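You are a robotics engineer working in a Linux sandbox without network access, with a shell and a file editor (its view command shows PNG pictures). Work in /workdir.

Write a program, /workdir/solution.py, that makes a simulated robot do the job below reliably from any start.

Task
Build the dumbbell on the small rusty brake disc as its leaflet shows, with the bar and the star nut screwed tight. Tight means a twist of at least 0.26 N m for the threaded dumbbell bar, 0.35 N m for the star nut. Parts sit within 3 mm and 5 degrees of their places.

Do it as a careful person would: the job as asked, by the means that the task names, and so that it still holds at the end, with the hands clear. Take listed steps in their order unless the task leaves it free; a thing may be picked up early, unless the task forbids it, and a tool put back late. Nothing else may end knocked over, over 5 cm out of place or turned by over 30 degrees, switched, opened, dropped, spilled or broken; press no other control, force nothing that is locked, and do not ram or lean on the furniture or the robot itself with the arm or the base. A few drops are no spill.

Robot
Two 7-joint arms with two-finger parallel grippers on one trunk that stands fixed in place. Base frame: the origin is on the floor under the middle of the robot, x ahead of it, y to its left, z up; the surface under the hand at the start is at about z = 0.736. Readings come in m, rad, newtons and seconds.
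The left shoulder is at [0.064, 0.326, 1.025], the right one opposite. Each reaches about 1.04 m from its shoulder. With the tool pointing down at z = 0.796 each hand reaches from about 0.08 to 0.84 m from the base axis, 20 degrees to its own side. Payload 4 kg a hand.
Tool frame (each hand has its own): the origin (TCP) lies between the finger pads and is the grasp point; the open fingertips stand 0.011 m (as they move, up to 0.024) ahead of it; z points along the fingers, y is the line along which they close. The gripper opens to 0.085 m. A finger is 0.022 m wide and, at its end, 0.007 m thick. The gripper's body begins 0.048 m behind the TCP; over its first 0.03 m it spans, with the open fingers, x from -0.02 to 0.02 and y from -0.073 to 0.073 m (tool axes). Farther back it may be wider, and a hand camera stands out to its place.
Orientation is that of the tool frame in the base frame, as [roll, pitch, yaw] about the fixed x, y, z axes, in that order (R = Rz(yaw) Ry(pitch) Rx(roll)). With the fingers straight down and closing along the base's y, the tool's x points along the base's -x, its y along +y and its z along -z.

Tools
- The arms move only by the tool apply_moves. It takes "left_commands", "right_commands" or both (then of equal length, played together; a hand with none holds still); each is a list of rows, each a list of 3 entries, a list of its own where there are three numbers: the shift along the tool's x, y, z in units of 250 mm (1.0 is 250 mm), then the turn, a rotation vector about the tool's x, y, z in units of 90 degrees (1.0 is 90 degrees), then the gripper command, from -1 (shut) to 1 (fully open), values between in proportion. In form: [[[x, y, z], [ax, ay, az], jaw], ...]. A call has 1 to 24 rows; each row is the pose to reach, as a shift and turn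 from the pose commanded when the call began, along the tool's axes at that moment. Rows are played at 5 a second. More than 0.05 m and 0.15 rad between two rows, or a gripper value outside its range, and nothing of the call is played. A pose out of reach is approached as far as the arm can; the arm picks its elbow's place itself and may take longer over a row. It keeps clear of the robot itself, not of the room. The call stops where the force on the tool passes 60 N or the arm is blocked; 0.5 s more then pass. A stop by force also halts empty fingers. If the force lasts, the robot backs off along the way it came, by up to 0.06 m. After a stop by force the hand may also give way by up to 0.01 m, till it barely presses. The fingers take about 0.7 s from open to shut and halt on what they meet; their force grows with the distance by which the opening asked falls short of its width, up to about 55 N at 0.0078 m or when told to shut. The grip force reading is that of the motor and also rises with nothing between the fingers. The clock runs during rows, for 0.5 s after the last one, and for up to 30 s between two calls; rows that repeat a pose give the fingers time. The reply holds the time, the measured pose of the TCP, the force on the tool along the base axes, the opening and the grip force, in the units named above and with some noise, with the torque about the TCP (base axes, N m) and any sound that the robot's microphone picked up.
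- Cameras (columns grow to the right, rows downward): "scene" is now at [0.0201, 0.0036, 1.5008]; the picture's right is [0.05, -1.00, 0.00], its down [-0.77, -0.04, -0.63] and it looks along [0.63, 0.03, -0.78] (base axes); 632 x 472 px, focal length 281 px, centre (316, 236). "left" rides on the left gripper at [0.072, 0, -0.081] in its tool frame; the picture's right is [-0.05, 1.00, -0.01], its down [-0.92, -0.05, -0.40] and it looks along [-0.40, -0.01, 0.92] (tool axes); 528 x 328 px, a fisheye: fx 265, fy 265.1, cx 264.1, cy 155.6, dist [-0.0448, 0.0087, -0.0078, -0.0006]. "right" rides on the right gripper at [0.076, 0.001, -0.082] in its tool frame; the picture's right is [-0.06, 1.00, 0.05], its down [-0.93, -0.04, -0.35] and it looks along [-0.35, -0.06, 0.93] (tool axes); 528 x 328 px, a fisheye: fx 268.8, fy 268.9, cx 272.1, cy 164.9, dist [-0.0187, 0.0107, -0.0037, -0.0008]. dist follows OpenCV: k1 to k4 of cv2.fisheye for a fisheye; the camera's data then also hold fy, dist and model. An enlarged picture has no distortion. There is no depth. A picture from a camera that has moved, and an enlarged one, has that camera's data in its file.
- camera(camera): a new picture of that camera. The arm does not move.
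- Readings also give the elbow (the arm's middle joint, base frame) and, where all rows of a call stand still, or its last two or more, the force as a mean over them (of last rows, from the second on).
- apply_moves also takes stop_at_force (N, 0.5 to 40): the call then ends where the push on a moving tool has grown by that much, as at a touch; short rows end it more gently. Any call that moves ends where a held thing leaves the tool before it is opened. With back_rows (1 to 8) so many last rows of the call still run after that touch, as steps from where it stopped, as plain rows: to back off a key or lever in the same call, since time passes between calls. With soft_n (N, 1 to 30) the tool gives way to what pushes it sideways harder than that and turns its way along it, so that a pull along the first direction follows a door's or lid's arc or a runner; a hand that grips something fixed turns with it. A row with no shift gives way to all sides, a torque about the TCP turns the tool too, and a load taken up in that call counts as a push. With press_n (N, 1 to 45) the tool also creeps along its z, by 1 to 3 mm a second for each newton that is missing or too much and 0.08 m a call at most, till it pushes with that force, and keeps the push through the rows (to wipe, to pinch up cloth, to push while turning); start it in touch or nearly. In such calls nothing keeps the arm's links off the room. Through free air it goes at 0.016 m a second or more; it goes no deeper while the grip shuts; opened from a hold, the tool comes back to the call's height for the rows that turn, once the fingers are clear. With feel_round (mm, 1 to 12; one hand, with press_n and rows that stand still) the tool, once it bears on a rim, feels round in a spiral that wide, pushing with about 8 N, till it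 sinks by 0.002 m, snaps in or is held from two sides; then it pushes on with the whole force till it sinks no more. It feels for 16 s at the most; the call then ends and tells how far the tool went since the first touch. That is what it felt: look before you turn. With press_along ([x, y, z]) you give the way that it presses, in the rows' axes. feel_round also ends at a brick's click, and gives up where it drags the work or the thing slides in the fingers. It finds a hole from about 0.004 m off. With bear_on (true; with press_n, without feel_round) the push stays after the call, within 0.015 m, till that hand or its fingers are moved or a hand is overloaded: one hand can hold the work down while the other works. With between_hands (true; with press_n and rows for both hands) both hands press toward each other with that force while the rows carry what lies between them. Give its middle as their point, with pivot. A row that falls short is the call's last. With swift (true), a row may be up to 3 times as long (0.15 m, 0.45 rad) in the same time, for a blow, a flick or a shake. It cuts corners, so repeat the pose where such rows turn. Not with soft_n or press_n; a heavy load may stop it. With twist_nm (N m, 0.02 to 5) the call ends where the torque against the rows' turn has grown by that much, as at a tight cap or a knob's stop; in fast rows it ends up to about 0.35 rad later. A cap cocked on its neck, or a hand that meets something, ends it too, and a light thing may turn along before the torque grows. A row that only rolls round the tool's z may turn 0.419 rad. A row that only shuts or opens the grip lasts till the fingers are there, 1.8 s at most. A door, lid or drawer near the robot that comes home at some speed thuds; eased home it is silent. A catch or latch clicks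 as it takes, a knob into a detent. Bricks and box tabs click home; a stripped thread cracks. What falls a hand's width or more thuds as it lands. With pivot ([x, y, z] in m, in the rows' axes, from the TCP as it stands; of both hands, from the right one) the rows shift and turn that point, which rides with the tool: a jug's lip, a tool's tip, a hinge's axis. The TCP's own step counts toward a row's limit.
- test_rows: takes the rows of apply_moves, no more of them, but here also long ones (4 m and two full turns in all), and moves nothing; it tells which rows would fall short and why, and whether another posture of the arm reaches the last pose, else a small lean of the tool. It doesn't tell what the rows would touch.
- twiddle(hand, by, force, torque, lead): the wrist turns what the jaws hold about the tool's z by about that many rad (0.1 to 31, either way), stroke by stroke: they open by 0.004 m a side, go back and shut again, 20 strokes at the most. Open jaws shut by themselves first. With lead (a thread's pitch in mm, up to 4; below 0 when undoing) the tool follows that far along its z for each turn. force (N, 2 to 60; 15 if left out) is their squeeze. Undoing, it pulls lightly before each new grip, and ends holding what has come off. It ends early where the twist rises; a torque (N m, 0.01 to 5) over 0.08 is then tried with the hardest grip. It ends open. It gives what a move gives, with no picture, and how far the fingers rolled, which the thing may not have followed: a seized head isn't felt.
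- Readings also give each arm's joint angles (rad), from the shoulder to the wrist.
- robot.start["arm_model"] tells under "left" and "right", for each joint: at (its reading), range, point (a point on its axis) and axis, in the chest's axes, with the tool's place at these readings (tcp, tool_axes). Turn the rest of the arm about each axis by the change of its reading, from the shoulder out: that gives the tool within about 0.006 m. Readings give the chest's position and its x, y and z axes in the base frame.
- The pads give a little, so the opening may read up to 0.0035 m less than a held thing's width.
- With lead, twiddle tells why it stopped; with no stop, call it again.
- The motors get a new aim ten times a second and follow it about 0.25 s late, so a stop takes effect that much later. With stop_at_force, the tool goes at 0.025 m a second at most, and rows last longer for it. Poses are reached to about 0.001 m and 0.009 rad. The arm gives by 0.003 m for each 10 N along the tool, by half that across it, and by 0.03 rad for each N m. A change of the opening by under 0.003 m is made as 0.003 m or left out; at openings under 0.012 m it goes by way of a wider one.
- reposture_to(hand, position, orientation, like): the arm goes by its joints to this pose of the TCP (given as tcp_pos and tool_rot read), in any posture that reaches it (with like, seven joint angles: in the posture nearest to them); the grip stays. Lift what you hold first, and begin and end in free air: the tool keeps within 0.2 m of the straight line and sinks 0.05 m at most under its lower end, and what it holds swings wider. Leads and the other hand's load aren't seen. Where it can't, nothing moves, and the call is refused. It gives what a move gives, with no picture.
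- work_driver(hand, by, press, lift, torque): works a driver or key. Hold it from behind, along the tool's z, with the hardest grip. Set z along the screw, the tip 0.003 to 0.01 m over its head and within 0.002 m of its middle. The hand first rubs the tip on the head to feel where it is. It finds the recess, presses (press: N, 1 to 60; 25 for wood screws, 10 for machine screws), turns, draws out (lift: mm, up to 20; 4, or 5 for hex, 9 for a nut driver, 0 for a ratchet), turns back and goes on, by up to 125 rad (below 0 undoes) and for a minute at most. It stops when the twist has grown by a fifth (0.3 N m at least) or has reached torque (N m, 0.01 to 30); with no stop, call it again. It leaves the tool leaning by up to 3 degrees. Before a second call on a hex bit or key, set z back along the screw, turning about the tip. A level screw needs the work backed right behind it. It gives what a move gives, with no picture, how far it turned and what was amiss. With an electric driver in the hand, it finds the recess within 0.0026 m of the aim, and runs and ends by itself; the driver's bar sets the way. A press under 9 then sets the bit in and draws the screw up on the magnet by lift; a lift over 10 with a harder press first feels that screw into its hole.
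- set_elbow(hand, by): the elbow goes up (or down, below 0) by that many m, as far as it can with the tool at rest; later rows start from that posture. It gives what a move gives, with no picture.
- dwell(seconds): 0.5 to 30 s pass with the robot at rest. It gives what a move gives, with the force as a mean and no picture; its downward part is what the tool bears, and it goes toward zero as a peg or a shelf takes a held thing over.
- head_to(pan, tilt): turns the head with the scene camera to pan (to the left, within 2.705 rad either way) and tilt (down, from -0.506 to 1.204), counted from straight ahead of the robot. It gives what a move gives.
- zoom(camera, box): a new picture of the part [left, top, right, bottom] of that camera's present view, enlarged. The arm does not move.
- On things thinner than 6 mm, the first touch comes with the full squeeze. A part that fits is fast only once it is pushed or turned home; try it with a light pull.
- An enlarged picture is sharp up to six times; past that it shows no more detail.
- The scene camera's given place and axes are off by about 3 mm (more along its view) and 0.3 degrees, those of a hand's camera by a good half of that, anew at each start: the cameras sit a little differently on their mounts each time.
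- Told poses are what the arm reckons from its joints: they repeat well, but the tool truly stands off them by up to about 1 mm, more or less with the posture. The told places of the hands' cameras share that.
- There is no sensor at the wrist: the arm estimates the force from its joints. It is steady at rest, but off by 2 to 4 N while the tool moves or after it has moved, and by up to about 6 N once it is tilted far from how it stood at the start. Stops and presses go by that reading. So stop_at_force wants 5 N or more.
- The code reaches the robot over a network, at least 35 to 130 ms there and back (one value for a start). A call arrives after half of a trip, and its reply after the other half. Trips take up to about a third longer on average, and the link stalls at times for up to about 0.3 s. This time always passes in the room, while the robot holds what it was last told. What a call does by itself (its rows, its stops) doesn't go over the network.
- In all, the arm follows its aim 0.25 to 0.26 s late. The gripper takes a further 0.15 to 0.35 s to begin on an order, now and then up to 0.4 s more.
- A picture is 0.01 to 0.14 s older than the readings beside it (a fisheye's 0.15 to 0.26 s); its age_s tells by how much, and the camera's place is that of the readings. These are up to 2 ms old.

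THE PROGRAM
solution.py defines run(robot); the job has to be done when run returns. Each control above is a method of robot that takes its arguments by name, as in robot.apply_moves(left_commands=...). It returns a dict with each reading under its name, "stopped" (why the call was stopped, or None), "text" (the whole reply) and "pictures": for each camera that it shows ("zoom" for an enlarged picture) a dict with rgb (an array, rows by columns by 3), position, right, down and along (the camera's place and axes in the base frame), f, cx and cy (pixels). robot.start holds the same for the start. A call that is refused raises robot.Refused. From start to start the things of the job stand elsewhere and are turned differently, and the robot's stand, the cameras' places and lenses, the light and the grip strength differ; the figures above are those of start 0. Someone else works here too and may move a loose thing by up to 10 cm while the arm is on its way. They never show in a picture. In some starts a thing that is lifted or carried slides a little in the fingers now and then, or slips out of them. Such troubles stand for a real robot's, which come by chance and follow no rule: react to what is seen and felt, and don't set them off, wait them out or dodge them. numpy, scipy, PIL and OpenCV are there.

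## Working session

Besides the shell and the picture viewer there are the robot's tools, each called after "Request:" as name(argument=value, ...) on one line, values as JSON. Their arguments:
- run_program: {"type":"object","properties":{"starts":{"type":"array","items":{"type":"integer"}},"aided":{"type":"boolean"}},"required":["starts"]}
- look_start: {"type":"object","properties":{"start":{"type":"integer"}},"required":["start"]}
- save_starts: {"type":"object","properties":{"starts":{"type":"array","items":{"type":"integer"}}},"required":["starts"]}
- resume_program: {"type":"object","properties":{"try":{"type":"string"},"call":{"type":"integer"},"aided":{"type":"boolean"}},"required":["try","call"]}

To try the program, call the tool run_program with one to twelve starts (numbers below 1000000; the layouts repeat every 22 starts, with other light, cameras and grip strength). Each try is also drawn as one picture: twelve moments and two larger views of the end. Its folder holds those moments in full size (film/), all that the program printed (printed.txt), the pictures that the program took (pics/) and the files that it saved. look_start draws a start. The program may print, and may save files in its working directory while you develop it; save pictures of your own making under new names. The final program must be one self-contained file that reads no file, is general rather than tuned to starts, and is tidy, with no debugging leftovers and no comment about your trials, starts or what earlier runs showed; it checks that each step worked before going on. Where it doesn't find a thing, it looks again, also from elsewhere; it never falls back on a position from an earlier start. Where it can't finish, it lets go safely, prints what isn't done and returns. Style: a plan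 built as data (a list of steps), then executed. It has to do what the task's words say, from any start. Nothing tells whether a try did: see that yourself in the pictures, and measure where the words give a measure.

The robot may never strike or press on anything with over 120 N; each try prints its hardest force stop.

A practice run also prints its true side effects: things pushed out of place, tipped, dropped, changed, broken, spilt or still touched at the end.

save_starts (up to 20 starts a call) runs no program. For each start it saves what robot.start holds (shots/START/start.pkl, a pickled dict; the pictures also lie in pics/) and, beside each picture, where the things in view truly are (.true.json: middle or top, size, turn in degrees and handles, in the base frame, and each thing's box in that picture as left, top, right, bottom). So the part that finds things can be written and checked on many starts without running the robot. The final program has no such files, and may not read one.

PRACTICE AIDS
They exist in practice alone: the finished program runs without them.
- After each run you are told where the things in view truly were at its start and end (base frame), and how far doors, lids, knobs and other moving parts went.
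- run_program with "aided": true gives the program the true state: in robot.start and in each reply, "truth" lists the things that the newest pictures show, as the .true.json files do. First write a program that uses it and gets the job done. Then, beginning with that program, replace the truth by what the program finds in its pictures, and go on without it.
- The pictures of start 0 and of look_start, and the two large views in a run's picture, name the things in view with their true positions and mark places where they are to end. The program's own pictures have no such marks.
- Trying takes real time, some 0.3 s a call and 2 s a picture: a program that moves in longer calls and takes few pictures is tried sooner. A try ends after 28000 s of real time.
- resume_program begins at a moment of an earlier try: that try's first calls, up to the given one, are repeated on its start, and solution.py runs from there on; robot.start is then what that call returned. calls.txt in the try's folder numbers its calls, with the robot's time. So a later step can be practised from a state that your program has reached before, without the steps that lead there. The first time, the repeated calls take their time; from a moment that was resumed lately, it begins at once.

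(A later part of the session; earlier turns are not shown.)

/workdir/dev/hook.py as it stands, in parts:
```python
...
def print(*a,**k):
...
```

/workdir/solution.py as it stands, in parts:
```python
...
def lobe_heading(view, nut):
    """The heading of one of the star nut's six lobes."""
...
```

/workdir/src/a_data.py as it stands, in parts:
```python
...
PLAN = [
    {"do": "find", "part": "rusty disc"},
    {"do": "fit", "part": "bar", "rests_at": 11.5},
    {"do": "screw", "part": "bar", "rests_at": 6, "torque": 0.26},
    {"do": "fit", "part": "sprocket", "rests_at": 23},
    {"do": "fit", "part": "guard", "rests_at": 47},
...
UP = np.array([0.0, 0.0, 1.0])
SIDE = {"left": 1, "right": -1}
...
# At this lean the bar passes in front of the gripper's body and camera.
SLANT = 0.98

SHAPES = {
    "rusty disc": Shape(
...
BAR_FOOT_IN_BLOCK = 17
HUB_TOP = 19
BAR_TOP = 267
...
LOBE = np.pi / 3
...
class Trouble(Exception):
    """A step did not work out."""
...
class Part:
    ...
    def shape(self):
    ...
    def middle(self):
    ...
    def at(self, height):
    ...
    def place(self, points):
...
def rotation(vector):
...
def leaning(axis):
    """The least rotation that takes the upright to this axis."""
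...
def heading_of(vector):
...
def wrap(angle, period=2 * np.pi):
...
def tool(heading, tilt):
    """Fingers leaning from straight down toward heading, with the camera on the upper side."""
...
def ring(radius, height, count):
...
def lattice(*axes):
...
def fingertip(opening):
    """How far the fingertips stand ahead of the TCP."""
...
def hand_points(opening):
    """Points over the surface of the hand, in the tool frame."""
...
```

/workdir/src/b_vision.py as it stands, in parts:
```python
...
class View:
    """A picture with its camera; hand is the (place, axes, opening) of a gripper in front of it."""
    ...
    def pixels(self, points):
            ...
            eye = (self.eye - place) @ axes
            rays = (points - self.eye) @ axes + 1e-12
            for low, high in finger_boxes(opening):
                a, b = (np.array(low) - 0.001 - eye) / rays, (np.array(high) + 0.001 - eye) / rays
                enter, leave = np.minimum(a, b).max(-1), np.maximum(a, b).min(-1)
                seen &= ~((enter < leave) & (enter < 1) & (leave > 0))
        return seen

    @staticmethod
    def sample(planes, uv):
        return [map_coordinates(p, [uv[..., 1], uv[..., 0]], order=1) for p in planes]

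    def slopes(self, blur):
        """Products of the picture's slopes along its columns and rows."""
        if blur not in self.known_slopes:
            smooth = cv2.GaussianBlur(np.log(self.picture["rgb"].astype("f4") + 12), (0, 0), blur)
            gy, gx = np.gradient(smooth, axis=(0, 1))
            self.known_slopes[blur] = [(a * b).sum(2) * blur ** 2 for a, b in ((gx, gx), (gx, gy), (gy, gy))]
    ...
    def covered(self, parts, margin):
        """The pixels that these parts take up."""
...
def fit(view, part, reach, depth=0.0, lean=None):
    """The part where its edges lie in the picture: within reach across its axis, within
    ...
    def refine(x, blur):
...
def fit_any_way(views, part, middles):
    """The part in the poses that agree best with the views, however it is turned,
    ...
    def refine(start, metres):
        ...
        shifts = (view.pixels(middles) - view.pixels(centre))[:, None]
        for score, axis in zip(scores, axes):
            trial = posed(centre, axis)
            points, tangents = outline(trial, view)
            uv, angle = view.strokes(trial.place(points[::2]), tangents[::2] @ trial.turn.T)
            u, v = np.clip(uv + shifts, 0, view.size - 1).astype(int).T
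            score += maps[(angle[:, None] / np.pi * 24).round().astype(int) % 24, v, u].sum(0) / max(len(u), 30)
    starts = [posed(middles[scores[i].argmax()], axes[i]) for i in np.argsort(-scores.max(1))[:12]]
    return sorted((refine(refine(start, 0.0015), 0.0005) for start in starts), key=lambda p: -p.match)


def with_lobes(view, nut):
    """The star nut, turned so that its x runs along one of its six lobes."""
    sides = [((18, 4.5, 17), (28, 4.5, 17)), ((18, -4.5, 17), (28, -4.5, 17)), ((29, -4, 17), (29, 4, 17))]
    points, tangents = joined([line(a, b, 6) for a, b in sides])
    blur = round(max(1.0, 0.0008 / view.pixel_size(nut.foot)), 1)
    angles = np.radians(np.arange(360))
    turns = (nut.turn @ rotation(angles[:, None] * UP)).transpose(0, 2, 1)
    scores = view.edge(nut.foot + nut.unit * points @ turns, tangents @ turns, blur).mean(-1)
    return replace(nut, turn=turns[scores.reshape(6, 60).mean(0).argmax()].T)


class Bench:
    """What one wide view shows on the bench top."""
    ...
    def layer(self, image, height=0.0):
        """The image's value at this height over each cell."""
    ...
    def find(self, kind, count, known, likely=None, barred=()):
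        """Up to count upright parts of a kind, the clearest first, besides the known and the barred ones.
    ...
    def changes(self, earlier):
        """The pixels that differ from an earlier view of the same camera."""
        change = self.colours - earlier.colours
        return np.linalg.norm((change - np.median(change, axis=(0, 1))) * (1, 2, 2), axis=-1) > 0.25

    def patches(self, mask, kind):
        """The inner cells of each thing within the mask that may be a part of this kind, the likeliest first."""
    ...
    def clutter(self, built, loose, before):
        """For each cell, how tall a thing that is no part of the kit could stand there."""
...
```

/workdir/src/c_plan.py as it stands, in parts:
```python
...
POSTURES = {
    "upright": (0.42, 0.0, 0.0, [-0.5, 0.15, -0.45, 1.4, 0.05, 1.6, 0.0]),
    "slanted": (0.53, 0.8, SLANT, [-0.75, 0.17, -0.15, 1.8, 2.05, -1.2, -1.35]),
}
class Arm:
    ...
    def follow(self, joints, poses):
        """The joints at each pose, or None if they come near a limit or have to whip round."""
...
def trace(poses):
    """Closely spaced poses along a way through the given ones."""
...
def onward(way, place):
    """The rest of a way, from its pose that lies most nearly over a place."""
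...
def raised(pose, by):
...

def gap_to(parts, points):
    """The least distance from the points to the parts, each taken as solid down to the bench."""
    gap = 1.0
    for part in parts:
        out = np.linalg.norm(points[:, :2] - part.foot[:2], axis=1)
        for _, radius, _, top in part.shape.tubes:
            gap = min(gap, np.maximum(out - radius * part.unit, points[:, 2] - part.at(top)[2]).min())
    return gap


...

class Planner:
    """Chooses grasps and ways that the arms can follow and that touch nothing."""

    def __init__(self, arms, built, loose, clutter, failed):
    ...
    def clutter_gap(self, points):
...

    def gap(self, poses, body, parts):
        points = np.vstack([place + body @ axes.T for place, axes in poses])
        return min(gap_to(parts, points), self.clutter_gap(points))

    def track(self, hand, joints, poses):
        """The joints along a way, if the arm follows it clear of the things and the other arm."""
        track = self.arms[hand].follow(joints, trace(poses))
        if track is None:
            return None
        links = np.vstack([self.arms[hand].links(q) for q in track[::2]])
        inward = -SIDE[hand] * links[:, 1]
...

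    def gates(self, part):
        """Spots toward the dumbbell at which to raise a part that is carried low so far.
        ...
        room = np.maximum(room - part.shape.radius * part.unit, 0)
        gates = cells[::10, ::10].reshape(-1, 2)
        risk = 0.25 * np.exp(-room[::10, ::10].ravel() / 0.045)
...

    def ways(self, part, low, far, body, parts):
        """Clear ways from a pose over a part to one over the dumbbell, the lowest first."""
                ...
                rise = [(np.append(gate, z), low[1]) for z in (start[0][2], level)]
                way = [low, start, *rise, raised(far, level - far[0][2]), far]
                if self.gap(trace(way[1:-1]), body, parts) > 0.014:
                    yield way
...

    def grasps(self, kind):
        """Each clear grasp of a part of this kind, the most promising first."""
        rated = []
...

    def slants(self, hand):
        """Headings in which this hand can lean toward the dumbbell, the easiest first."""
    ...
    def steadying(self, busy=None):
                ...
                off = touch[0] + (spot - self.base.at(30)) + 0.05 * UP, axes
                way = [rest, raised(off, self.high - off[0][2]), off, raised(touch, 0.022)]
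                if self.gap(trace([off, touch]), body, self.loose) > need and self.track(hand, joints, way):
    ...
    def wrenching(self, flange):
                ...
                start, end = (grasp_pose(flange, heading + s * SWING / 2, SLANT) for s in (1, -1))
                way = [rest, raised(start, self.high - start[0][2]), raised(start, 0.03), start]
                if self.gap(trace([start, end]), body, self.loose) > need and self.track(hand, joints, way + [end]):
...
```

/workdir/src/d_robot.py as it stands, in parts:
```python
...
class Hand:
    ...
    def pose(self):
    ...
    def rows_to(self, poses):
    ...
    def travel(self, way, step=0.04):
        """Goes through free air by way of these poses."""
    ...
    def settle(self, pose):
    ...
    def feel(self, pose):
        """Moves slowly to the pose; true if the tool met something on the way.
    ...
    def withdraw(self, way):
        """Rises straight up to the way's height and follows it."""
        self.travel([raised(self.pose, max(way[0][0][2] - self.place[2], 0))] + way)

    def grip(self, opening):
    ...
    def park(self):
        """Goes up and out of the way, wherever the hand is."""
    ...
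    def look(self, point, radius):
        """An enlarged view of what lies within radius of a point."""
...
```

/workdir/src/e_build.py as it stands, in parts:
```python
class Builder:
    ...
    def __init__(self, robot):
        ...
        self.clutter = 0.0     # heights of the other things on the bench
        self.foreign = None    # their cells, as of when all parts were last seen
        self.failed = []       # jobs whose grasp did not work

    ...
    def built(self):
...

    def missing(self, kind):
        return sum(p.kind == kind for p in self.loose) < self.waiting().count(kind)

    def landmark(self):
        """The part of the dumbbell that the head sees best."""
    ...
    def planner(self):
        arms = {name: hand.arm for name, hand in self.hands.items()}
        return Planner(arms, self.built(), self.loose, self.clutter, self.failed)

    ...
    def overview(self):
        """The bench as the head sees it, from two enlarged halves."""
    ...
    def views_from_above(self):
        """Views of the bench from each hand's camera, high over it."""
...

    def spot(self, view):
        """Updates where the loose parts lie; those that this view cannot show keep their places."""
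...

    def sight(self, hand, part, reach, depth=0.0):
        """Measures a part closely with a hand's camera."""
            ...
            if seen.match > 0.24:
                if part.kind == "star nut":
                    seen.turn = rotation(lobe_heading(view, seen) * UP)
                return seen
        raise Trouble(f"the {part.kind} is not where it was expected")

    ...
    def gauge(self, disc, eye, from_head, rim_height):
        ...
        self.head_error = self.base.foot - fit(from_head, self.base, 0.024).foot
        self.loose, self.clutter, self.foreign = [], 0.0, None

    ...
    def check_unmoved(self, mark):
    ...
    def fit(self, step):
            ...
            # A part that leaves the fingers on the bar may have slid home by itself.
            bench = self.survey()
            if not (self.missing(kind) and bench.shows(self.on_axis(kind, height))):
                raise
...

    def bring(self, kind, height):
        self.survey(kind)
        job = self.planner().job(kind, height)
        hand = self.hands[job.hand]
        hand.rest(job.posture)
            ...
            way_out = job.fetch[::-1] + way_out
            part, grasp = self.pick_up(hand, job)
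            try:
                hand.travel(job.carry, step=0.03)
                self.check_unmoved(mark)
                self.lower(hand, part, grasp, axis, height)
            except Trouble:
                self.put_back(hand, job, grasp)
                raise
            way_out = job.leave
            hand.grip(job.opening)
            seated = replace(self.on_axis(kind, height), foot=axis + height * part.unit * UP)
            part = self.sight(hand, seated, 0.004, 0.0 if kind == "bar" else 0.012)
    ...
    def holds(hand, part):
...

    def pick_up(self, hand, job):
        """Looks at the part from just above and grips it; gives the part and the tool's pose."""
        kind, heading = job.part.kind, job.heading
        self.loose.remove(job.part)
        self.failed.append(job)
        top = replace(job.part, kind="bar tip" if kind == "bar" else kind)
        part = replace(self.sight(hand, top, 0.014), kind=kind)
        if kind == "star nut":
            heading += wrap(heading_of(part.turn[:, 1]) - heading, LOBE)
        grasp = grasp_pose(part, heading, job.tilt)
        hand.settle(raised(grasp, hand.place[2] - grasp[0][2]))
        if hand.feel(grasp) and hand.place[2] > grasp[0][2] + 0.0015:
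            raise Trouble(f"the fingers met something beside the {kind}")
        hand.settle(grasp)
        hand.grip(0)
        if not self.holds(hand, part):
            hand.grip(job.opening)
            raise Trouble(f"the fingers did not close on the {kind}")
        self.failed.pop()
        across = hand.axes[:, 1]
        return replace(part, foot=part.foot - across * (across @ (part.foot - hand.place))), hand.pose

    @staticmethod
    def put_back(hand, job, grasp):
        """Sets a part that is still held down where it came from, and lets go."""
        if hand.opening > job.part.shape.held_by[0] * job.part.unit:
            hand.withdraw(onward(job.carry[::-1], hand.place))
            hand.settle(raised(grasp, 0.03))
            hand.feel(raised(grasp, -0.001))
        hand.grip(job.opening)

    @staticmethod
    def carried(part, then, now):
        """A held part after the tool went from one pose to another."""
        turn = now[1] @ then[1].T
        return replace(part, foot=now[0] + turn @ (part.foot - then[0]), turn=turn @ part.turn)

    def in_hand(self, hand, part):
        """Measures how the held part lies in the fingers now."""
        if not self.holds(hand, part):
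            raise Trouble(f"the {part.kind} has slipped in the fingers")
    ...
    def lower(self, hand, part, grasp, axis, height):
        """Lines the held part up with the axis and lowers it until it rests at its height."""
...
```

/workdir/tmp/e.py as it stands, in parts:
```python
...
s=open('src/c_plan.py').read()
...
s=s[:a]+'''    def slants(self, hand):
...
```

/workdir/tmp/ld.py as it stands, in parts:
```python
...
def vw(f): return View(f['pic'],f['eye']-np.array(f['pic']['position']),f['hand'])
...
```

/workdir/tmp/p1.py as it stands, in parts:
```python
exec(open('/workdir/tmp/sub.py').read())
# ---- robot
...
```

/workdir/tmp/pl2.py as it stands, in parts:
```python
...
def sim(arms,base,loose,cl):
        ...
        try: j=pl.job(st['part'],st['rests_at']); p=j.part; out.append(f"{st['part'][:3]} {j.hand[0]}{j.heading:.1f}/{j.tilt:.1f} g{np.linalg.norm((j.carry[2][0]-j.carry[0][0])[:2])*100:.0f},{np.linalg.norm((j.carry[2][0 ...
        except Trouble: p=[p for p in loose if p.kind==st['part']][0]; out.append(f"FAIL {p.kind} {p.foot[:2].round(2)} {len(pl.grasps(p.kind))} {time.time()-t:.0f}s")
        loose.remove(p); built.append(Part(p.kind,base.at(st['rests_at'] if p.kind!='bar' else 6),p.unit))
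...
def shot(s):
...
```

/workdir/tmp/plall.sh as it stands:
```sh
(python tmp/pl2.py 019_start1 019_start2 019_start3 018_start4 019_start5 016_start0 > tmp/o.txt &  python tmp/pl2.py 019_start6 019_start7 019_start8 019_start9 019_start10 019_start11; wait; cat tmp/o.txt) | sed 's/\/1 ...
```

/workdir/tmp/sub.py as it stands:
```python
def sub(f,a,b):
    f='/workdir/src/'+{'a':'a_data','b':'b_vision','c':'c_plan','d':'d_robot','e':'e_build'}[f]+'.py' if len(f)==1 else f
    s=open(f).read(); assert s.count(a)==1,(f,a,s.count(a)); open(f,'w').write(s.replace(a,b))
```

```bash
cd /workdir && cat > tmp/p2.py <<'E'
exec(open('/workdir/tmp/sub.py').read())
def cut(f,a,b,new):
    f='/workdir/src/'+f+'.py'; s=open(f).read(); i=s.index(a); j=s.index(b,i); open(f,'w').write(s[:i]+new+s[j:])
sub('a','''SLANT = 0.98
''','''SLANT = 0.98
ANY_TILT = (0, 0.5, SLANT, -0.6, 1.2)
''')
cut('c_plan','def gap_to(','class Planner:','''def raised_to(pose, height):
    return raised(pose, max(height - pose[0][2], 0))


def gap_to(parts, points):
    """The least distance from the points to the parts, each taken as solid down to the bench."""
    gap = 1.0
    for part in parts:
        out = np.linalg.norm(points[:, :2] - part.foot[:2], axis=1) / part.unit
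        for inner, outer, _, top in part.shape.tubes:
            beside = np.maximum(out - outer, inner - out) * part.unit
            gap = min(gap, np.maximum(beside, points[:, 2] - part.at(top)[2]).min())
    return gap


def grasp_pose(part, heading, tilt):
    """Where the tool holds a part; heading and tilt count as if the part stood upright.
    A leaning tool takes it near the pads' lowest corner."""
    radius, height = part.shape.held_by
    lean, axes = leaning(part.turn[:, 2]), tool(heading, tilt)
    corner = np.array([-0.011 * np.sign(tilt), 0, fingertip(2 * radius * part.unit)])
    beyond = np.interp(abs(tilt), [0, 0.4, SLANT, 1.2], [0, -0.004, 0.002, 0.012]) + (part.kind == "grip") * 0.004
    ahead = np.sign(tilt) * rotation(heading * UP)[:, 0]
    return part.at(height) + lean @ (beyond * ahead - axes @ corner), lean @ axes


@dataclass
class Job:
    """How one hand brings one part to its place."""
    hand: str
    posture: str
    part: Part
    heading: float
    tilt: float
    opening: float
    grasp: tuple
    enter: list = None     # from rest to where the hand sights the target
    fetch: list = None     # from there to just over the part
    carry: list = None     # from there to just over the target
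    leave: list = None     # from there back to rest

    def bodies(self):
        """Points over the empty hand and over the hand with its load, in the tool frame."""
        body = hand_points(self.opening)[::3]
        load = np.vstack([ring(tube[1], z, 24) for tube in self.part.shape.tubes for z in tube[2:]])
        return body, np.vstack([body, (self.part.place(load) - self.grasp[0]) @ self.grasp[1]])


''')
cut('c_plan','    def gap(self','    def track(','''    def gap(self, poses, body, parts):
        points = np.vstack([place + body @ axes.T for place, axes in poses])
        if (points[:, 2] < self.base.foot[2] + np.tile(body[:, 2] < -0.04, len(poses)) * 0.008).any():
            return 0.0
        return min(gap_to(parts, points), self.clutter_gap(points))

    def besides(self, part):
        return self.built + [p for p in self.loose if p is not part]

''')
cut('c_plan','    def gates(self','        gates = cells[::10','''    def room(self, part):
        """The bench's cells, and how much room a part would have round it at each."""
        cells = lattice(Bench.XS, Bench.YS)
        room = distance_transform_edt((self.clutter[Bench.CELL] == 0) & (cells[..., 0] > 0.3)) * Bench.CELL
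        for other in self.besides(part):
            room = np.minimum(room, np.linalg.norm(cells - other.foot[:2], axis=-1) - other.shape.radius * other.unit)
        return cells, np.maximum(room - part.shape.radius * part.unit, 0)

    def gates(self, part):
        """Spots toward the dumbbell at which to raise a part that is carried low so far.
        The best are those where it could fall without hitting anything."""
        cells, room = self.room(part)
''')
cut('c_plan','    def grasps(self','    def slants(self','''    def holds(self, part, tilts):
        """Each clear way to have the fingers round a part, with what speaks against it."""
        first, count = heading_of(part.turn[:, 2]), 36
        if part.kind == "star nut":
            first, count = heading_of(part.turn[:, 1] @ leaning(part.turn[:, 2])), 6
        for (rank, tilt), play in product(enumerate(tilts), (0.018, 0.009)):
            opening = min(2 * part.shape.held_by[0] * part.unit + play, 0.085)
            body = hand_points(opening)
            for heading in wrap(first + np.arange(count) * 2 * np.pi / count):
                for lift in (0.0, 0.003, 0.006) if part.fallen else (0.0,):
                    grasp = raised(grasp_pose(part, heading, tilt), lift)
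                    gap = self.gap([grasp], body, self.besides(part))
                    if gap > 0.0025:
                        awkward = 5 * abs(grasp[1][2, 1]) + 4 * grasp[1][2, 2] if part.fallen else 1.5 * rank
                        cost = awkward + 0.8 * (play < 0.01) + 150 * lift - 130 * min(gap, 0.02)
                        yield cost, (part, heading, tilt, opening, grasp)
                        break

    def grasps(self, parts, tilts):
        """Each clear grasp of these parts that an arm reaches, the most promising first."""
        rated = []
        for (cost, hold), hand, posture in product([h for p in parts for h in self.holds(p, tilts)], SIDE, POSTURES):
            job, slanted = Job(hand, posture, *hold), posture == "slanted"
            if job.part.fallen or slanted == (job.tilt > 0.7):
                out = job.part.foot - self.arms[hand].points[1]
                twist = wrap(heading_of(np.cross(UP, job.grasp[1][:, 1])) - heading_of(out) + SIDE[hand] * 0.6 * slanted)
                tried = sum(old.hand == hand and abs(wrap(old.heading - job.heading)) < 0.45
                            and np.linalg.norm(old.part.foot - job.part.foot) < 0.01 for old in self.failed)
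                rated.append((cost + 0.7 * abs(twist) + 3 * np.hypot(*out[:2]) + 2 * tried, job))
        for _, job in sorted(rated, key=lambda r: r[0]):
            rest, joints = self.arms[job.hand].rests[job.posture]
            if self.arms[job.hand].follow(joints, trace([rest, raised(job.grasp, 0.1), job.grasp])):
                yield job

    def seats(self, job, height):
        """Clear poses in which the hand can leave the part at its place."""
        there = replace(job.part, foot=self.base.at(height), turn=np.eye(3))
        others = [p for p in self.loose if p is not job.part]
        out = heading_of(self.base.foot - self.arms[job.hand].points[1])
        if job.tilt > 0.7:
            headings = self.slants(job.hand)
        else:
            headings = out + np.array([0, 0.5, -0.5]) + 0.5 * wrap(job.heading - out)
        poses = [grasp_pose(there, heading, job.tilt) for heading in headings]
        gaps = [min(self.gap([pose], hand_points(job.opening), others), 0.016) for pose in poses]
        order = np.argsort(np.negative(gaps), kind="stable")
        return [poses[i] for i in (order if job.part.fallen else order[:3]) if gaps[i] > 0.005]

    def complete(self, job, seat, height):
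        """The job with all its ways, or None if the arm cannot do it so."""
        part, grasp, bar = job.part, job.grasp, job.part.kind == "bar"
        rest, joints = self.arms[job.hand].rests[job.posture]
        hover = raised(grasp, max(0.05, (part.at(part.shape.height) - part.at(part.shape.held_by[1]))[2] + 0.02))
        over = raised(seat, ((HUB_TOP if bar else BAR_TOP) - height) * part.unit + 0.03)
        body, loaded = job.bodies()
        back = np.cross(over[1][:, 1], UP) * (0.09 if bar else 0.06 * np.cos(job.tilt) ** 2)
        sight = over[0] + back, over[1]
        enter, leave = [rest, raised_to(sight, self.high), sight], [raised_to(over, self.high), rest]
        if (self.gap(trace(enter), body, self.besides(None)) < 0.012
                or not self.track(job.hand, joints, enter + [over, seat] + leave[:1])):
            return None
        for carry in islice(self.ways(part, raised(grasp, 0.04) if bar else hover, over, loaded), 9):
            fetch = [enter[1], raised_to(hover, self.high), hover] if bar else carry[-2::-1]
            if self.track(job.hand, joints, enter + fetch + [grasp] + carry + [seat] + leave):
                return replace(job, enter=enter[1:], fetch=fetch, carry=carry, leave=leave)
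        return None

    def job(self, parts, height):
        """How to bring one of these parts to its height on the dumbbell, or None."""
        for job in islice(self.grasps(parts, parts[0].shape.tilts), 60):
            for seat in self.seats(job, height):
                whole = self.complete(job, seat, height)
                if whole:
                    return whole
        return None

    def setting_up(self, part):
        """How to stand a fallen or hemmed-in part upright on a free spot of the bench."""
        cells, room = self.room(part)
        handy = (cells[..., 0] > 0.37) & (cells[..., 0] < self.base.foot[0] + 0.05) & (np.abs(cells[..., 1]) < 0.3)
        cost = np.linalg.norm(cells - part.foot[:2], axis=-1) - 5 * np.minimum(room, 0.07)
        spot = np.append(cells[handy][cost[handy].argmin()], self.base.foot[2])
        for job in islice(self.grasps([part], ANY_TILT), 40):
            (rest, joints), grasp, (body, loaded) = self.arms[job.hand].rests[job.posture], job.grasp, job.bodies()
            fetch = [rest, raised_to(grasp, self.high), raised(grasp, 0.08)]
            if self.gap(trace(fetch + [grasp]), body, self.besides(part)) < 0.0025:
                continue
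            for turn, lift in product(sorted(np.arange(-5, 7) * np.pi / 6, key=abs), (0.06, 0.14, 0.33)):
                spin = rotation(turn * UP) @ leaning(part.turn[:, 2]).T
                seat = spot + spin @ (grasp[0] - part.foot), spin @ grasp[1]
                level = max(grasp[0][2], seat[0][2]) + lift
                carry = [raised_to(grasp, level), raised_to(seat, level), raised(seat, 0.02)]
                leave = [raised_to(seat, self.high), rest]
                if (self.gap(trace(carry), loaded, self.besides(part)) > 0.005
                        and self.gap(trace([raised(seat, 0.002)] + leave), body, self.besides(part)) > 0.005
                        and self.track(job.hand, joints, fetch + [grasp] + carry + [seat] + leave)):
                    return replace(job, fetch=fetch[1:], carry=carry, leave=leave)
        raise Trouble(f"no hand can take the {part.kind} without touching something else")

''')
sub('c','def ways(self, part, low, far, body, parts):','def ways(self, part, low, far, body):')
sub('c','if self.gap(trace(way[1:-1]), body, parts) > 0.014:','if self.gap(trace(way[1:-1]), body, self.besides(part)) > 0.014:')
sub('c','raised(far, level - far[0][2])','raised_to(far, level)')
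sub('c','raised(off, self.high - off[0][2])','raised_to(off, self.high)')
sub('c','raised(start, self.high - start[0][2])','raised_to(start, self.high)')
sub('d','raised(self.pose, max(way[0][0][2] - self.place[2], 0))','raised_to(self.pose, way[0][0][2])')

# ---- builder
sub('e','''        self.foreign = None    # their cells, as of when all parts were last seen
''','''        self.last_seen = {}    # for each kind, the last view that showed all its parts, and these
        self.barred = []       # things that were mistaken for parts
''')
sub('e','return Planner(arms, self.built(), self.loose, self.clutter, self.failed)','return Planner(arms, self.built(), [p for p in self.loose if not p.fallen], self.clutter, self.failed)')
sub('e','''    def missing(self, kind):
        return sum(p.kind == kind for p in self.loose) < self.waiting().count(kind)
''','''    def lying(self, kind):
        return [part for part in self.loose if part.kind == kind]

    def missing(self, kind):
        return len(self.lying(kind)) < self.waiting().count(kind)
''')
cut('e_build','    def spot(self','    def sight(self','''    def views_of(self, point, radius):
        """Two enlarged views of what lies within radius of a point, from a hand's camera high over it."""
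        hand = self.hands["left" if point[1] > 0 else "right"]
        hand.rest("upright")
        hand.grip(0.085)
        rest, views = hand.pose, []
        for aside in (0.11, -0.11):
            x, y = np.clip(point[0] - 0.1, 0.36, 0.56), np.clip(abs(point[1]), 0.06, 0.4) + aside
            hand.settle((np.array([x, y * SIDE[hand.name], rest[0][2] - 0.03]), tool(0, 0.35)))
            views.append(hand.look(point, radius))
        hand.travel([rest])
        return views

    def spot(self, bench, likely):
        """Updates where the loose parts lie; those that this view cannot show keep their places."""
        view, waiting, found = bench.view, self.waiting(), []
        for kind in (k for k in SHAPES if k in waiting):
            known, barred = self.built() + found, [p for p in self.barred if p.kind == kind]
            hidden = view.covered(known, 20).astype("f4")
            seen = [with_lobes(view, p) for p in bench.find(kind, waiting.count(kind), known, likely.get(kind), barred)
                    if p.match > 0.2]
            kept = [p for p in self.lying(kind) if all(np.linalg.norm(p.foot - s.foot) > 0.02 for s in seen)
                    and (view.hand or View.sample([hidden], view.pixels(p.foot[None]))[0][0])]
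            found += sorted(seen + kept, key=lambda p: -p.match)[:waiting.count(kind)]
        blocks = [Part("block", p.at(-BAR_FOOT_IN_BLOCK), p.unit) for p in found if p.kind == "bar" and not p.fallen]
        self.loose = found + (blocks or self.lying("block"))

    def survey(self):
        """Sees where everything lies now; gives the bench and, for each kind, where it is likely to be."""
        for hand in self.hands.values():
            hand.park()
        view = self.overview()
        mark = self.landmark()
        seen = fit(view, mark, 0.015)
        if seen.match < 0.35:
            around = lattice(*[np.arange(-0.1, 0.11, 0.05)] * 2, [0]).reshape(-1, 3)
            seen = max((fit(view, replace(mark, foot=mark.foot + a), 0.03) for a in around), key=lambda p: p.match)
            if seen.match < 0.25:
                raise Trouble("the dumbbell is not to be seen")
        self.base = replace(self.base, foot=self.base.foot + seen.foot - mark.foot)
        bench = Bench(view, self.base.foot[2], self.base.unit, self.base)
        likely = {kind: maximum_filter(bench.layer(bench.changes(then) | view.covered(parts + self.built(), 5), 8), 9) > 0.9
                  for kind, (then, parts) in self.last_seen.items()}
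        self.spot(bench, likely)
        self.clutter = bench.clutter(self.built(), self.loose, self.clutter)
        self.last_seen.update({kind: (bench, self.lying(kind)) for kind in self.waiting() if not self.missing(kind)})
        return bench, likely

    def search(self, kind):
        """The loose parts of a kind. Looks closer at one that was not to be had, and
        from elsewhere for one that is missing."""
        bench, likely = self.survey()
        doubted = [p for p in self.lying(kind) if any(np.linalg.norm(p.foot - j.part.foot) < 0.03 for j in self.failed)]
        others = [p for p in self.loose if p not in doubted]
        mask = bench.view.covered(doubted, 40)
        if self.missing(kind) and kind in self.last_seen:
            mask |= bench.changes(self.last_seen[kind][0])
        mask &= ~bench.view.covered([p for p in self.built() + others if p.shape.radius < 50], 3)
        fallen = (self.examine(kind, cells, self.built() + others) for cells in bench.patches(mask, kind))
        part = next(filter(None, fallen), None)
        if part:
            self.loose = others + [part]
        else:
            self.barred += [p for p in doubted if p.match < 0.35]
            self.loose = [p for p in self.loose if p not in self.barred]
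        for view in [] if self.lying(kind) else self.views_from_above():
            self.spot(Bench(view, self.base.foot[2], self.base.unit, self.base), likely)
            if self.lying(kind):
                break
        if not self.lying(kind):
            raise Trouble(f"the {kind} is not to be seen")
        self.clutter = bench.clutter(self.built(), self.loose, self.clutter)
        return self.lying(kind)

    def examine(self, kind, cells, known):
        """The part, lying any way, that the head sees in front of these cells, or None."""
        rays = (self.head.eye - cells) / (self.head.eye - cells)[:, 2:]
        top = self.landmark()
        shelf = top.foot[2] - self.base.foot[2]
        on_top = np.linalg.norm((cells + rays * (shelf + 0.03)).mean(0) - top.at(30)) < 85 * top.unit
        middles = np.vstack([cells + rays * height for height in on_top * shelf + np.arange(0.004, 0.065, 0.006)])
        guess = Part(kind, middles.mean(0), top.unit, fallen=True)
        radius = 0.5 * np.ptp(middles, axis=0).max() + (guess.shape.radius + 0.15 * guess.shape.height) * top.unit
        for part in fit_any_way(self.views_of(guess.foot, radius), guess, middles):
            if part.match > 0.28 and all(np.linalg.norm(part.middle - p.middle) > 0.02 for p in known):
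                if part.turn[2, 2] < 0.993 or part.foot[2] > self.base.foot[2] + 0.006:
                    return part
                foot = np.append(part.middle[:2], self.base.foot[2])
                return replace(part, foot=foot, turn=leaning(part.turn[:, 2]).T @ part.turn, fallen=False)
        return None

''')
sub('e','''                if part.kind == "star nut":
                    seen.turn = rotation(lobe_heading(view, seen) * UP)
                return seen
''','''                return with_lobes(view, seen)
''')
sub('b','''    """The star nut, turned so that its x runs along one of its six lobes."""
''','''    """A star nut turned so that its x runs along one of its six lobes; other parts as they are."""
    if nut.kind != "star nut":
        return nut
''')
sub('b','''    return sorted((refine(refine(start, 0.0015), 0.0005) for start in starts), key=lambda p: -p.match)
''','''    poses = [with_lobes(views[0], refine(refine(start, 0.0015), 0.0005)) for start in starts]
    return sorted(poses, key=lambda p: -p.match)
''')
sub('b','''        return np.linalg.norm((change - np.median(change, axis=(0, 1))) * (1, 2, 2), axis=-1) > 0.25
''','''        change = np.linalg.norm((change - np.median(change, axis=(0, 1))) * (1, 2, 2), axis=-1)
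        return cv2.medianBlur(change.astype("f4"), 5) > 0.25
''')
sub('e','self.loose, self.clutter, self.foreign = [], 0.0, None','self.loose, self.clutter, self.last_seen = [], 0.0, {}')
sub('e','''            bench = self.survey()
            if not''','''            bench = self.survey()[0]
            if not''')
sub('e','''    def bring(self, kind, height):
        self.survey(kind)
        job = self.planner().job(kind, height)
''','''    def prepare(self, kind, height):
        """The job for a part of this kind. One that cannot be had as it lies is first set up on a free spot."""
        for _ in range(3):
            parts = sorted(self.search(kind), key=lambda p: not p.fallen)
            job = None if parts[0].fallen and kind != "bar" else self.planner().job(parts, height)
            if job:
                return job
            if kind == "bar":
                break
            self.set_up(self.planner().setting_up(parts[0]))
        raise Trouble(f"no hand can take the {kind} without touching something else")

    def set_up(self, job):
        hand = self.hands[job.hand]
        hand.rest(job.posture)
        hand.grip(job.opening)
        way_out = job.fetch[::-1] + job.leave[-1:]
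        try:
            hand.travel(job.fetch)
            with self.carrying(hand, job):
                hand.feel(raised(job.carry[-1], -0.03))
            way_out = job.leave
        finally:
            hand.withdraw(onward(way_out, hand.place))

    def bring(self, kind, height):
        job = self.prepare(kind, height)
''')
sub('e','''            part, grasp = self.pick_up(hand, job)
            try:
                hand.travel(job.carry, step=0.03)
                self.check_unmoved(mark)
                self.lower(hand, part, grasp, axis, height)
            except Trouble:
                self.put_back(hand, job, grasp)
                raise
            way_out = job.leave
            hand.grip(job.opening)
''','''            with self.carrying(hand, job) as (part, grasp):
                self.check_unmoved(mark)
                self.lower(hand, part, grasp, axis, height)
            way_out = job.leave
''')
cut('e_build','    def pick_up(self','    @staticmethod\n    def carried','''    def pick_up(self, hand, job):
        """Looks at the part from just above and grips it; gives the part and the tool's pose."""
        part, grasp, kind, heading = job.part, job.grasp, job.part.kind, job.heading
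        self.loose.remove(part)
        self.failed.append(job)
        if not part.fallen:
            top = replace(part, kind="bar tip" if kind == "bar" else kind)
            part = replace(self.sight(hand, top, 0.014), kind=kind)
            if kind == "star nut":
                heading += wrap(heading_of(part.turn[:, 1]) - heading, LOBE)
            grasp = grasp_pose(part, heading, job.tilt)
        hand.settle(raised_to(grasp, hand.place[2]))
        if hand.feel(grasp) and hand.place[2] > grasp[0][2] + 0.0015:
            if not part.fallen or hand.place[2] > grasp[0][2] + 0.007:
                raise Trouble(f"the fingers met something beside the {kind}")
            grasp = raised(hand.pose, 0.001)
        hand.settle(grasp)
        hand.grip(0)
        if not self.holds(hand, part):
            hand.grip(job.opening)
            raise Trouble(f"the fingers did not close on the {kind}")
        self.failed.pop()
        across = hand.axes[:, 1]
        return replace(part, foot=part.foot - across * (across @ (part.foot - hand.place))), hand.pose

    @contextmanager
    def carrying(self, hand, job):
        """Picks the job's part up, holds it over its target and lets go in the end.
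        After trouble, a part that is still held is first set down where it came from."""
        part, grasp = self.pick_up(hand, job)
        try:
            hand.travel(job.carry, step=0.03)
            yield part, grasp
        except Trouble:
            hand.play(hand.rows_to([hand.pose] * 3))
            if hand.opening > part.shape.held_by[0] * part.unit:
                hand.withdraw(onward(job.carry[::-1], hand.place))
                hand.settle(raised(grasp, 0.03))
                hand.feel(raised(grasp, -0.001))
            raise
        finally:
            hand.grip(job.opening)

''')
E
python tmp/p2.py && sed -i 's/try: j=pl.job(st\[.part.\],st\[.rests_at.\]); p=j.part/try: j=pl.job([p for p in loose if p.kind==st["part"]],st["rests_at"]); p=j.part/; s/except Trouble: p=\[p for p in loose/except AttributeError: p=[p for p in loose/; s/ {len(pl.grasps(p.kind))}//' tmp/pl2.py && time bash tmp/plall.sh | cut -c1-260; nproc
```

```text
6 bar l-1.0 g0,22|holdrr|spr r1.6 g6,33|gua r0.3 g4,29|gri r1.0 g2,18|gua r0.9 g7,21|spr r2.1 g0,17|gre l-0.2/0.0 g2,24|was r0.5/0.0 g5,21|sta l1.2/0.0 g12,22|holdr
7 bar l-0.9 g0,24|holdlr|spr r1.0 g2,21|gua r0.9 g2,18|gri r1.0 g6,20|gua r0.2 g5,22|spr l-1.4 g4,19|gre r0.9/0.0 g9,24|was r0.0/0.0 g8,24|sta l0.4/0.5 g29,36|holdl
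8 bar l-0.9 g0,23|holdrl|spr r1.0 g4,28|gua r0.9 g14,17|gri r1.0 g4,19|gua r0.9 g8,20|spr r0.9 g3,18|gre l-0.3/0.0 g8,26|was r-0.9/0.0 g11,23|sta l0.2/0.0 g24,26|holdr
9 bar l-1.0 g0,17|holdlr|spr l-0.9 g11,19^8|gua r0.7 g13,14|gri r0.9 g5,16|gua r0.7 g5,25|spr r0.9 g4,21|gre l-0.3/0.0 g1,22|was r1.7/0.0 g14,25^8|sta l0.3/0.0 g3,24|holdl
10 bar l-0.7 g0,20|holdrr|spr r1.7 g11,18|gua r-0.2 g0,36 4s|gri r1.0 g9,17|gua r0.9 g2,24|spr l-0.5 g4,36|gre l-0.2/0.0 g8,25|was r0.2/0.0 g6,25|sta l-2.5/0.0 g4,19|holdr
11 bar l-0.9 g0,21|holdrl|spr r1.2 g12,16|gua r-0.2 g17,20^8 4s|gri r1.0 g5,18|gua l-1.7 g8,17|spr r1.0 g9,23|gre l-0.2/0.0 g7,25|was r1.0/0.0 g8,24^8|sta l0.9/0.5 g18,24|holdr
1 bar l-0.9 g0,19|holdrr|spr r1.4 g0,19|gua r1.2 g15,21|gri r1.0 g4,18|gua r0.7 g9,22 3s|spr r1.2 g7,21|gre l-0.2/0.0 g2,24|was r-0.2/0.0 g11,25|sta l-0.0/0.0 g19,24|holdr
2 bar l-0.7 g0,23|holdrr|spr r1.6 g2,16|gua l-1.2 g5,19|gri r1.0 g8,18|gua r1.7 g18,18|spr r1.6 g10,21|gre l0.0/0.0 g1,25|was r0.3/0.0 g3,25|sta l-0.1/0.0 g15,24|holdr
3 bar l-0.9 g0,18|holdrr|spr l-1.0 g8,13|gua r0.9 g3,20|gri r1.0 g3,18|gua l-0.9 g11,22|spr r1.0 g14,22|gre l-0.2/0.0 g2,25|was r0.2/0.5 g13,21 13s|sta l0.0/0.0 g16,23|holdr
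4 bar l-0.9 g0,20|holdrl|spr r1.7 g21,19|gua r-0.2 g15,26|gri r1.0 g4,16|gua r0.9 g2,24|spr r1.2 g8,22|gre l-0.2/0.0 g9,22|was r0.3/0.0 g4,23|sta l0.1/0.0 g8,26|holdr
5 bar l-1.0 g0,18|holdrr|spr r1.4 g12,17|gua r0.9 g3,23|gri r1.0 g5,19|gua l-1.2 g0,34 3s|spr r1.0 g2,19|gre l-0.2/0.0 g4,24|was r0.2/0.0 g10,22|sta l0.3/0.0 g7,23|holdr
0 bar l-0.7 g0,25|holdrr|spr r1.6 g10,24|gua r0.9 g10,28|gri l-0.9 g8,19|gua r1.0 g1,20|spr r1.2 g5,22|gre l-0.2/0.0 g2,25|was r1.9/0.0 g9,25|sta l0.8/0.0 g22,29|holdr
2
real	0m35.291s
user	0m59.764s
sys	0m0.981s
```

```bash
cd /workdir && cat > tmp/pl3.py <<'E'
exec(open('/workdir/tmp/pl2.py').read().split("if __name__")[0])
rng=np.random.default_rng(int(sys.argv[1]))
runs=['019_start1','019_start2','019_start3','019_start5','019_start6','019_start7','019_start8','019_start9','019_start10','019_start11']
W=[]
for run in runs:
    s=int(run.split('start')[1]); f=load(run)['views'][1]; A,base,loose,_=shot(s%22)
    loose=[p for p in loose if p.kind!='block']; loose+=[Part('block',p.at(-17),p.unit) for p in loose if p.kind=='bar']
    W.append((A,base,loose,Bench(vw(f),base.foot[2],base.unit).clutter([base],loose,0.0)))
FITS=[s for s in PLAN if s['do']=='fit']
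for case in sys.argv[2:]:
  out=[]
  for A,base,loose,cl in W:
    kind,how=case.split(':'); u=base.unit; loose=list(loose); built=[base]
    for st in FITS:
        loose.remove([p for p in loose if p.kind==st['part']][0])
        if st['part']==kind: break
        built.append(Part(st['part'],base.at(st['rests_at']),u))
    sh=SHAPES[kind]; pl=Planner(A,built,loose,cl,[])
    for _ in range(3000):
        a=rng.uniform(-np.pi,np.pi); d=rotation(a*UP)[:,0]
        if how=='lie':
            th=np.pi/2+(0.09 if kind=='bar' else 0); mid=np.array([rng.uniform(.4,.78),rng.uniform(-.3,.35),base.foot[2]+u*(19.5 if kind=='bar' else sh.radius)])
        elif how=='out':
            th=rng.uniform(.55,.9); mid=base.foot+d*u*(85+29.5/np.tan(th)-sh.radius*np.cos(th)+sh.height/2*np.sin(th))+UP*u*(sh.radius*np.sin(th)+sh.height/2*np.cos(th))
        elif how=='in':
            th=-.2 if kind=='sprocket' else .5; mid=base.foot+d*u*50+UP*u*((28 if kind=='sprocket' else 40)+sh.height/2)
        elif how=='next':
            th=0; mid=base.foot+d*u*(86+sh.radius)+UP*u*sh.height/2
        ax=d*np.sin(th)+UP*np.cos(th); p=Part(kind,mid-ax*sh.height/2*u,u,leaning(ax)@rotation(UP*rng.uniform(0,6)),fallen=how!='next')
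        pts=p.place(np.vstack([ring(t[1],z,12) for t in sh.tubes for z in np.linspace(*t[2:],12)]))
        if gap_to(loose+(built if how=='lie' else []),pts)>0.002 and pl.clutter_gap(pts)>0: break
    t=time.time()
    try:
        j=pl.job([p],st['rests_at']) if kind=='bar' or how=='next' else None; tag='D'
        if not j and kind!='bar': j=pl.setting_up(p); tag=''
    except Trouble: j=None
    out.append((f"{tag}{j.hand[0]}{j.posture[0]}{j.tilt}" if j else f"FAIL{mid[:2].round(2)}a{a:.1f}h{len(list(pl.holds(p,sh.tilts if kind=='bar' else ANY_TILT)))}")+(f" {time.time()-t:.0f}s" if time.time()-t>8 else ''))
  print(case,' | '.join(out),flush=True)
E
(timeout 560 python tmp/pl3.py 1 grip:lie bar:lie guard:next "star nut:out" > tmp/o.txt 2>&1 & timeout 560 python tmp/pl3.py 2 sprocket:out sprocket:in guard:out guard:in washer:out sprocket:lie; wait; cat tmp/o.txt)
```

```text
sprocket:out lu0.98 | ru-0.6 | ru-0.6 | lu0.5 | FAIL[ 0.61 -0.02]a-0.4h76 13s | lu0.98 11s | ru0.5 | ru0.98 | lu0.5 | ru-0.6
sprocket:in ls0.98 | ru-0.6 8s | lu-0.6 | ru-0.6 | lu-0.6 | FAIL[ 0.64 -0.05]a-0.0h50 10s | ru-0.6 | rs0.98 | lu-0.6 | ru-0.6
guard:out ls0 | lu0.98 | ru-0.6 | lu0.5 | ls0 | ru0.98 | lu-0.6 | lu0.98 11s | ru-0.6 | ru0
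guard:in ls0.5 | lu0.5 | ls0.5 | lu0 | ru0.5 | lu0 | ru0 | lu0.5 | rs0.5 | ru0
washer:out ru0 | lu0 | lu0 | FAIL[0.64 0.01]a-0.3h3 | ls0.5 | lu0 | ru0 | FAIL[ 0.68 -0.04]a-0.3h5 | FAIL[0.63 0.1 ]a0.3h4 | ru0
sprocket:lie FAIL[ 0.76 -0.14]a2.9h0 | ru0.98 | FAIL[ 0.76 -0.2 ]a0.9h0 | lu0.98 | ru0.98 8s | lu-0.6 | lu0.98 | ru0.98 | FAIL[0.78 0.33]a0.6h8 | lu0.98
grip:lie FAIL[ 0.76 -0.21]a0.1h0 | FAIL[ 0.7 -0.1]a-1.1h7 | ru0.98 | ru0.98 | lu1.2 | ru0.98 | FAIL[ 0.77 -0.2 ]a1.9h0 | FAIL[0.75 0.24]a1.1h4 | ru-0.6 | FAIL[ 0.54 -0.23]a-0.3h10
bar:lie Dlu1.2 | FAIL[ 0.76 -0.2 ]a-2.1h5 | Drs1.2 13s | Dru1.2 | Dru1.2 | Dru1.2 | Dlu1.2 | FAIL[0.42 0.12]a-0.8h0 | Dru1.2 | Dlu1.2
guard:next Drs0.98 | Drs0.98 | FAIL[0.69 0.02]a-0.0h0 | FAIL[0.66 0.02]a-0.1h0 | Drs0.98 | Drs0.98 | FAIL[0.61 0.01]a0.1h32 25s | ru0 | FAIL[ 0.61 -0.01]a-0.8h15 19s | FAIL[0.68 0.02]a-0.0h0
star nut:out ls0.5 | lu0.5 | rs0.5 | FAIL[0.62 0.11]a0.8h4 | rs0.5 | FAIL[ 0.69 -0.09]a-0.5h0 | FAIL[0.54 0.09]a1.2h0 | lu0.5 | rs0.5 | FAIL[0.64 0.1 ]a0.7h0
```

```bash
cd /workdir && python - <<'E'
s=open('tmp/pl3.py').read()
s=s.replace("    out.append((f","""    if not j and kind!='bar':
        G=list(pl.grasps([p],ANY_TILT)); f=[g for g in G if pl.gap(trace([pl.arms[g.hand].rests[g.posture][0],raised_to(g.grasp,pl.high),g.grasp]),g.bodies()[0],pl.besides(p))>.0025]
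        f2=[g for g in f if pl.track(g.hand,pl.arms[g.hand].rests[g.posture][1],[pl.arms[g.hand].rests[g.posture][0],raised_to(g.grasp,pl.high),g.grasp])]
        near=min(loose,key=lambda q:np.linalg.norm(q.foot-mid))
        print('   ',case,mid[:2].round(2),'reach',len(G),'fetch',len(f),'track',len(f2),[[id(x) for x in G].index(id(g)) for g in f2[:3]],'clgap',pl.clutter_gap(pts),near.kind,round(np.linalg.norm(near.foot-mid),2))
    out.append((f""")
open('tmp/pl3.py','w').write(s)
E
(timeout 560 python tmp/pl3.py 1 grip:lie bar:lie guard:next "star nut:out" > tmp/o.txt 2>&1 & timeout 560 python tmp/pl3.py 2 sprocket:out sprocket:in guard:out guard:in washer:out sprocket:lie; wait; cat tmp/o.txt) | grep "^ "
```

```text
    sprocket:out [ 0.61 -0.02] reach 46 fetch 46 track 24 [7, 8, 11] clgap 0.06 grip 0.1
    sprocket:in [ 0.64 -0.05] reach 18 fetch 18 track 4 [3, 9, 13] clgap 0.06 grip 0.18
    washer:out [0.64 0.01] reach 2 fetch 2 track 0 [] clgap 0.06 block 0.11
    washer:out [ 0.68 -0.04] reach 0 fetch 0 track 0 [] clgap 0.06 block 0.09
    washer:out [0.63 0.1 ] reach 2 fetch 2 track 0 [] clgap 0.06 block 0.14
    sprocket:lie [ 0.76 -0.14] reach 0 fetch 0 track 0 [] clgap 0.06 guard 0.07
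    sprocket:lie [ 0.76 -0.2 ] reach 0 fetch 0 track 0 [] clgap 0.024 guard 0.09
    sprocket:lie [0.78 0.33] reach 0 fetch 0 track 0 [] clgap 0.024 block 0.16
    grip:lie [ 0.76 -0.21] reach 0 fetch 0 track 0 [] clgap 0.012 guard 0.15
    grip:lie [ 0.7 -0.1] reach 3 fetch 3 track 0 [] clgap 0.06 guard 0.12
    grip:lie [ 0.77 -0.2 ] reach 0 fetch 0 track 0 [] clgap 0.004 guard 0.2
    grip:lie [0.75 0.24] reach 0 fetch 0 track 0 [] clgap 0.06 star nut 0.09
    grip:lie [ 0.54 -0.23] reach 8 fetch 8 track 0 [] clgap 0.06 washer 0.08
    guard:next [0.69 0.02] reach 0 fetch 0 track 0 [] clgap 0.06 grip 0.06
    guard:next [0.66 0.02] reach 0 fetch 0 track 0 [] clgap 0.06 grip 0.07
    guard:next [0.61 0.01] reach 24 fetch 24 track 10 [2, 3, 4] clgap 0.06 grip 0.12
    guard:next [ 0.61 -0.01] reach 26 fetch 26 track 0 [] clgap 0.06 grip 0.09
    guard:next [0.68 0.02] reach 0 fetch 0 track 0 [] clgap 0.06 grip 0.05
    star nut:out [0.62 0.11] reach 3 fetch 3 track 0 [] clgap 0.06 block 0.11
    star nut:out [ 0.69 -0.09] reach 0 fetch 0 track 0 [] clgap 0.06 block 0.27
    star nut:out [0.54 0.09] reach 0 fetch 0 track 0 [] clgap 0.06 block 0.17
    star nut:out [0.64 0.1 ] reach 0 fetch 0 track 0 [] clgap 0.06 block 0.11
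```

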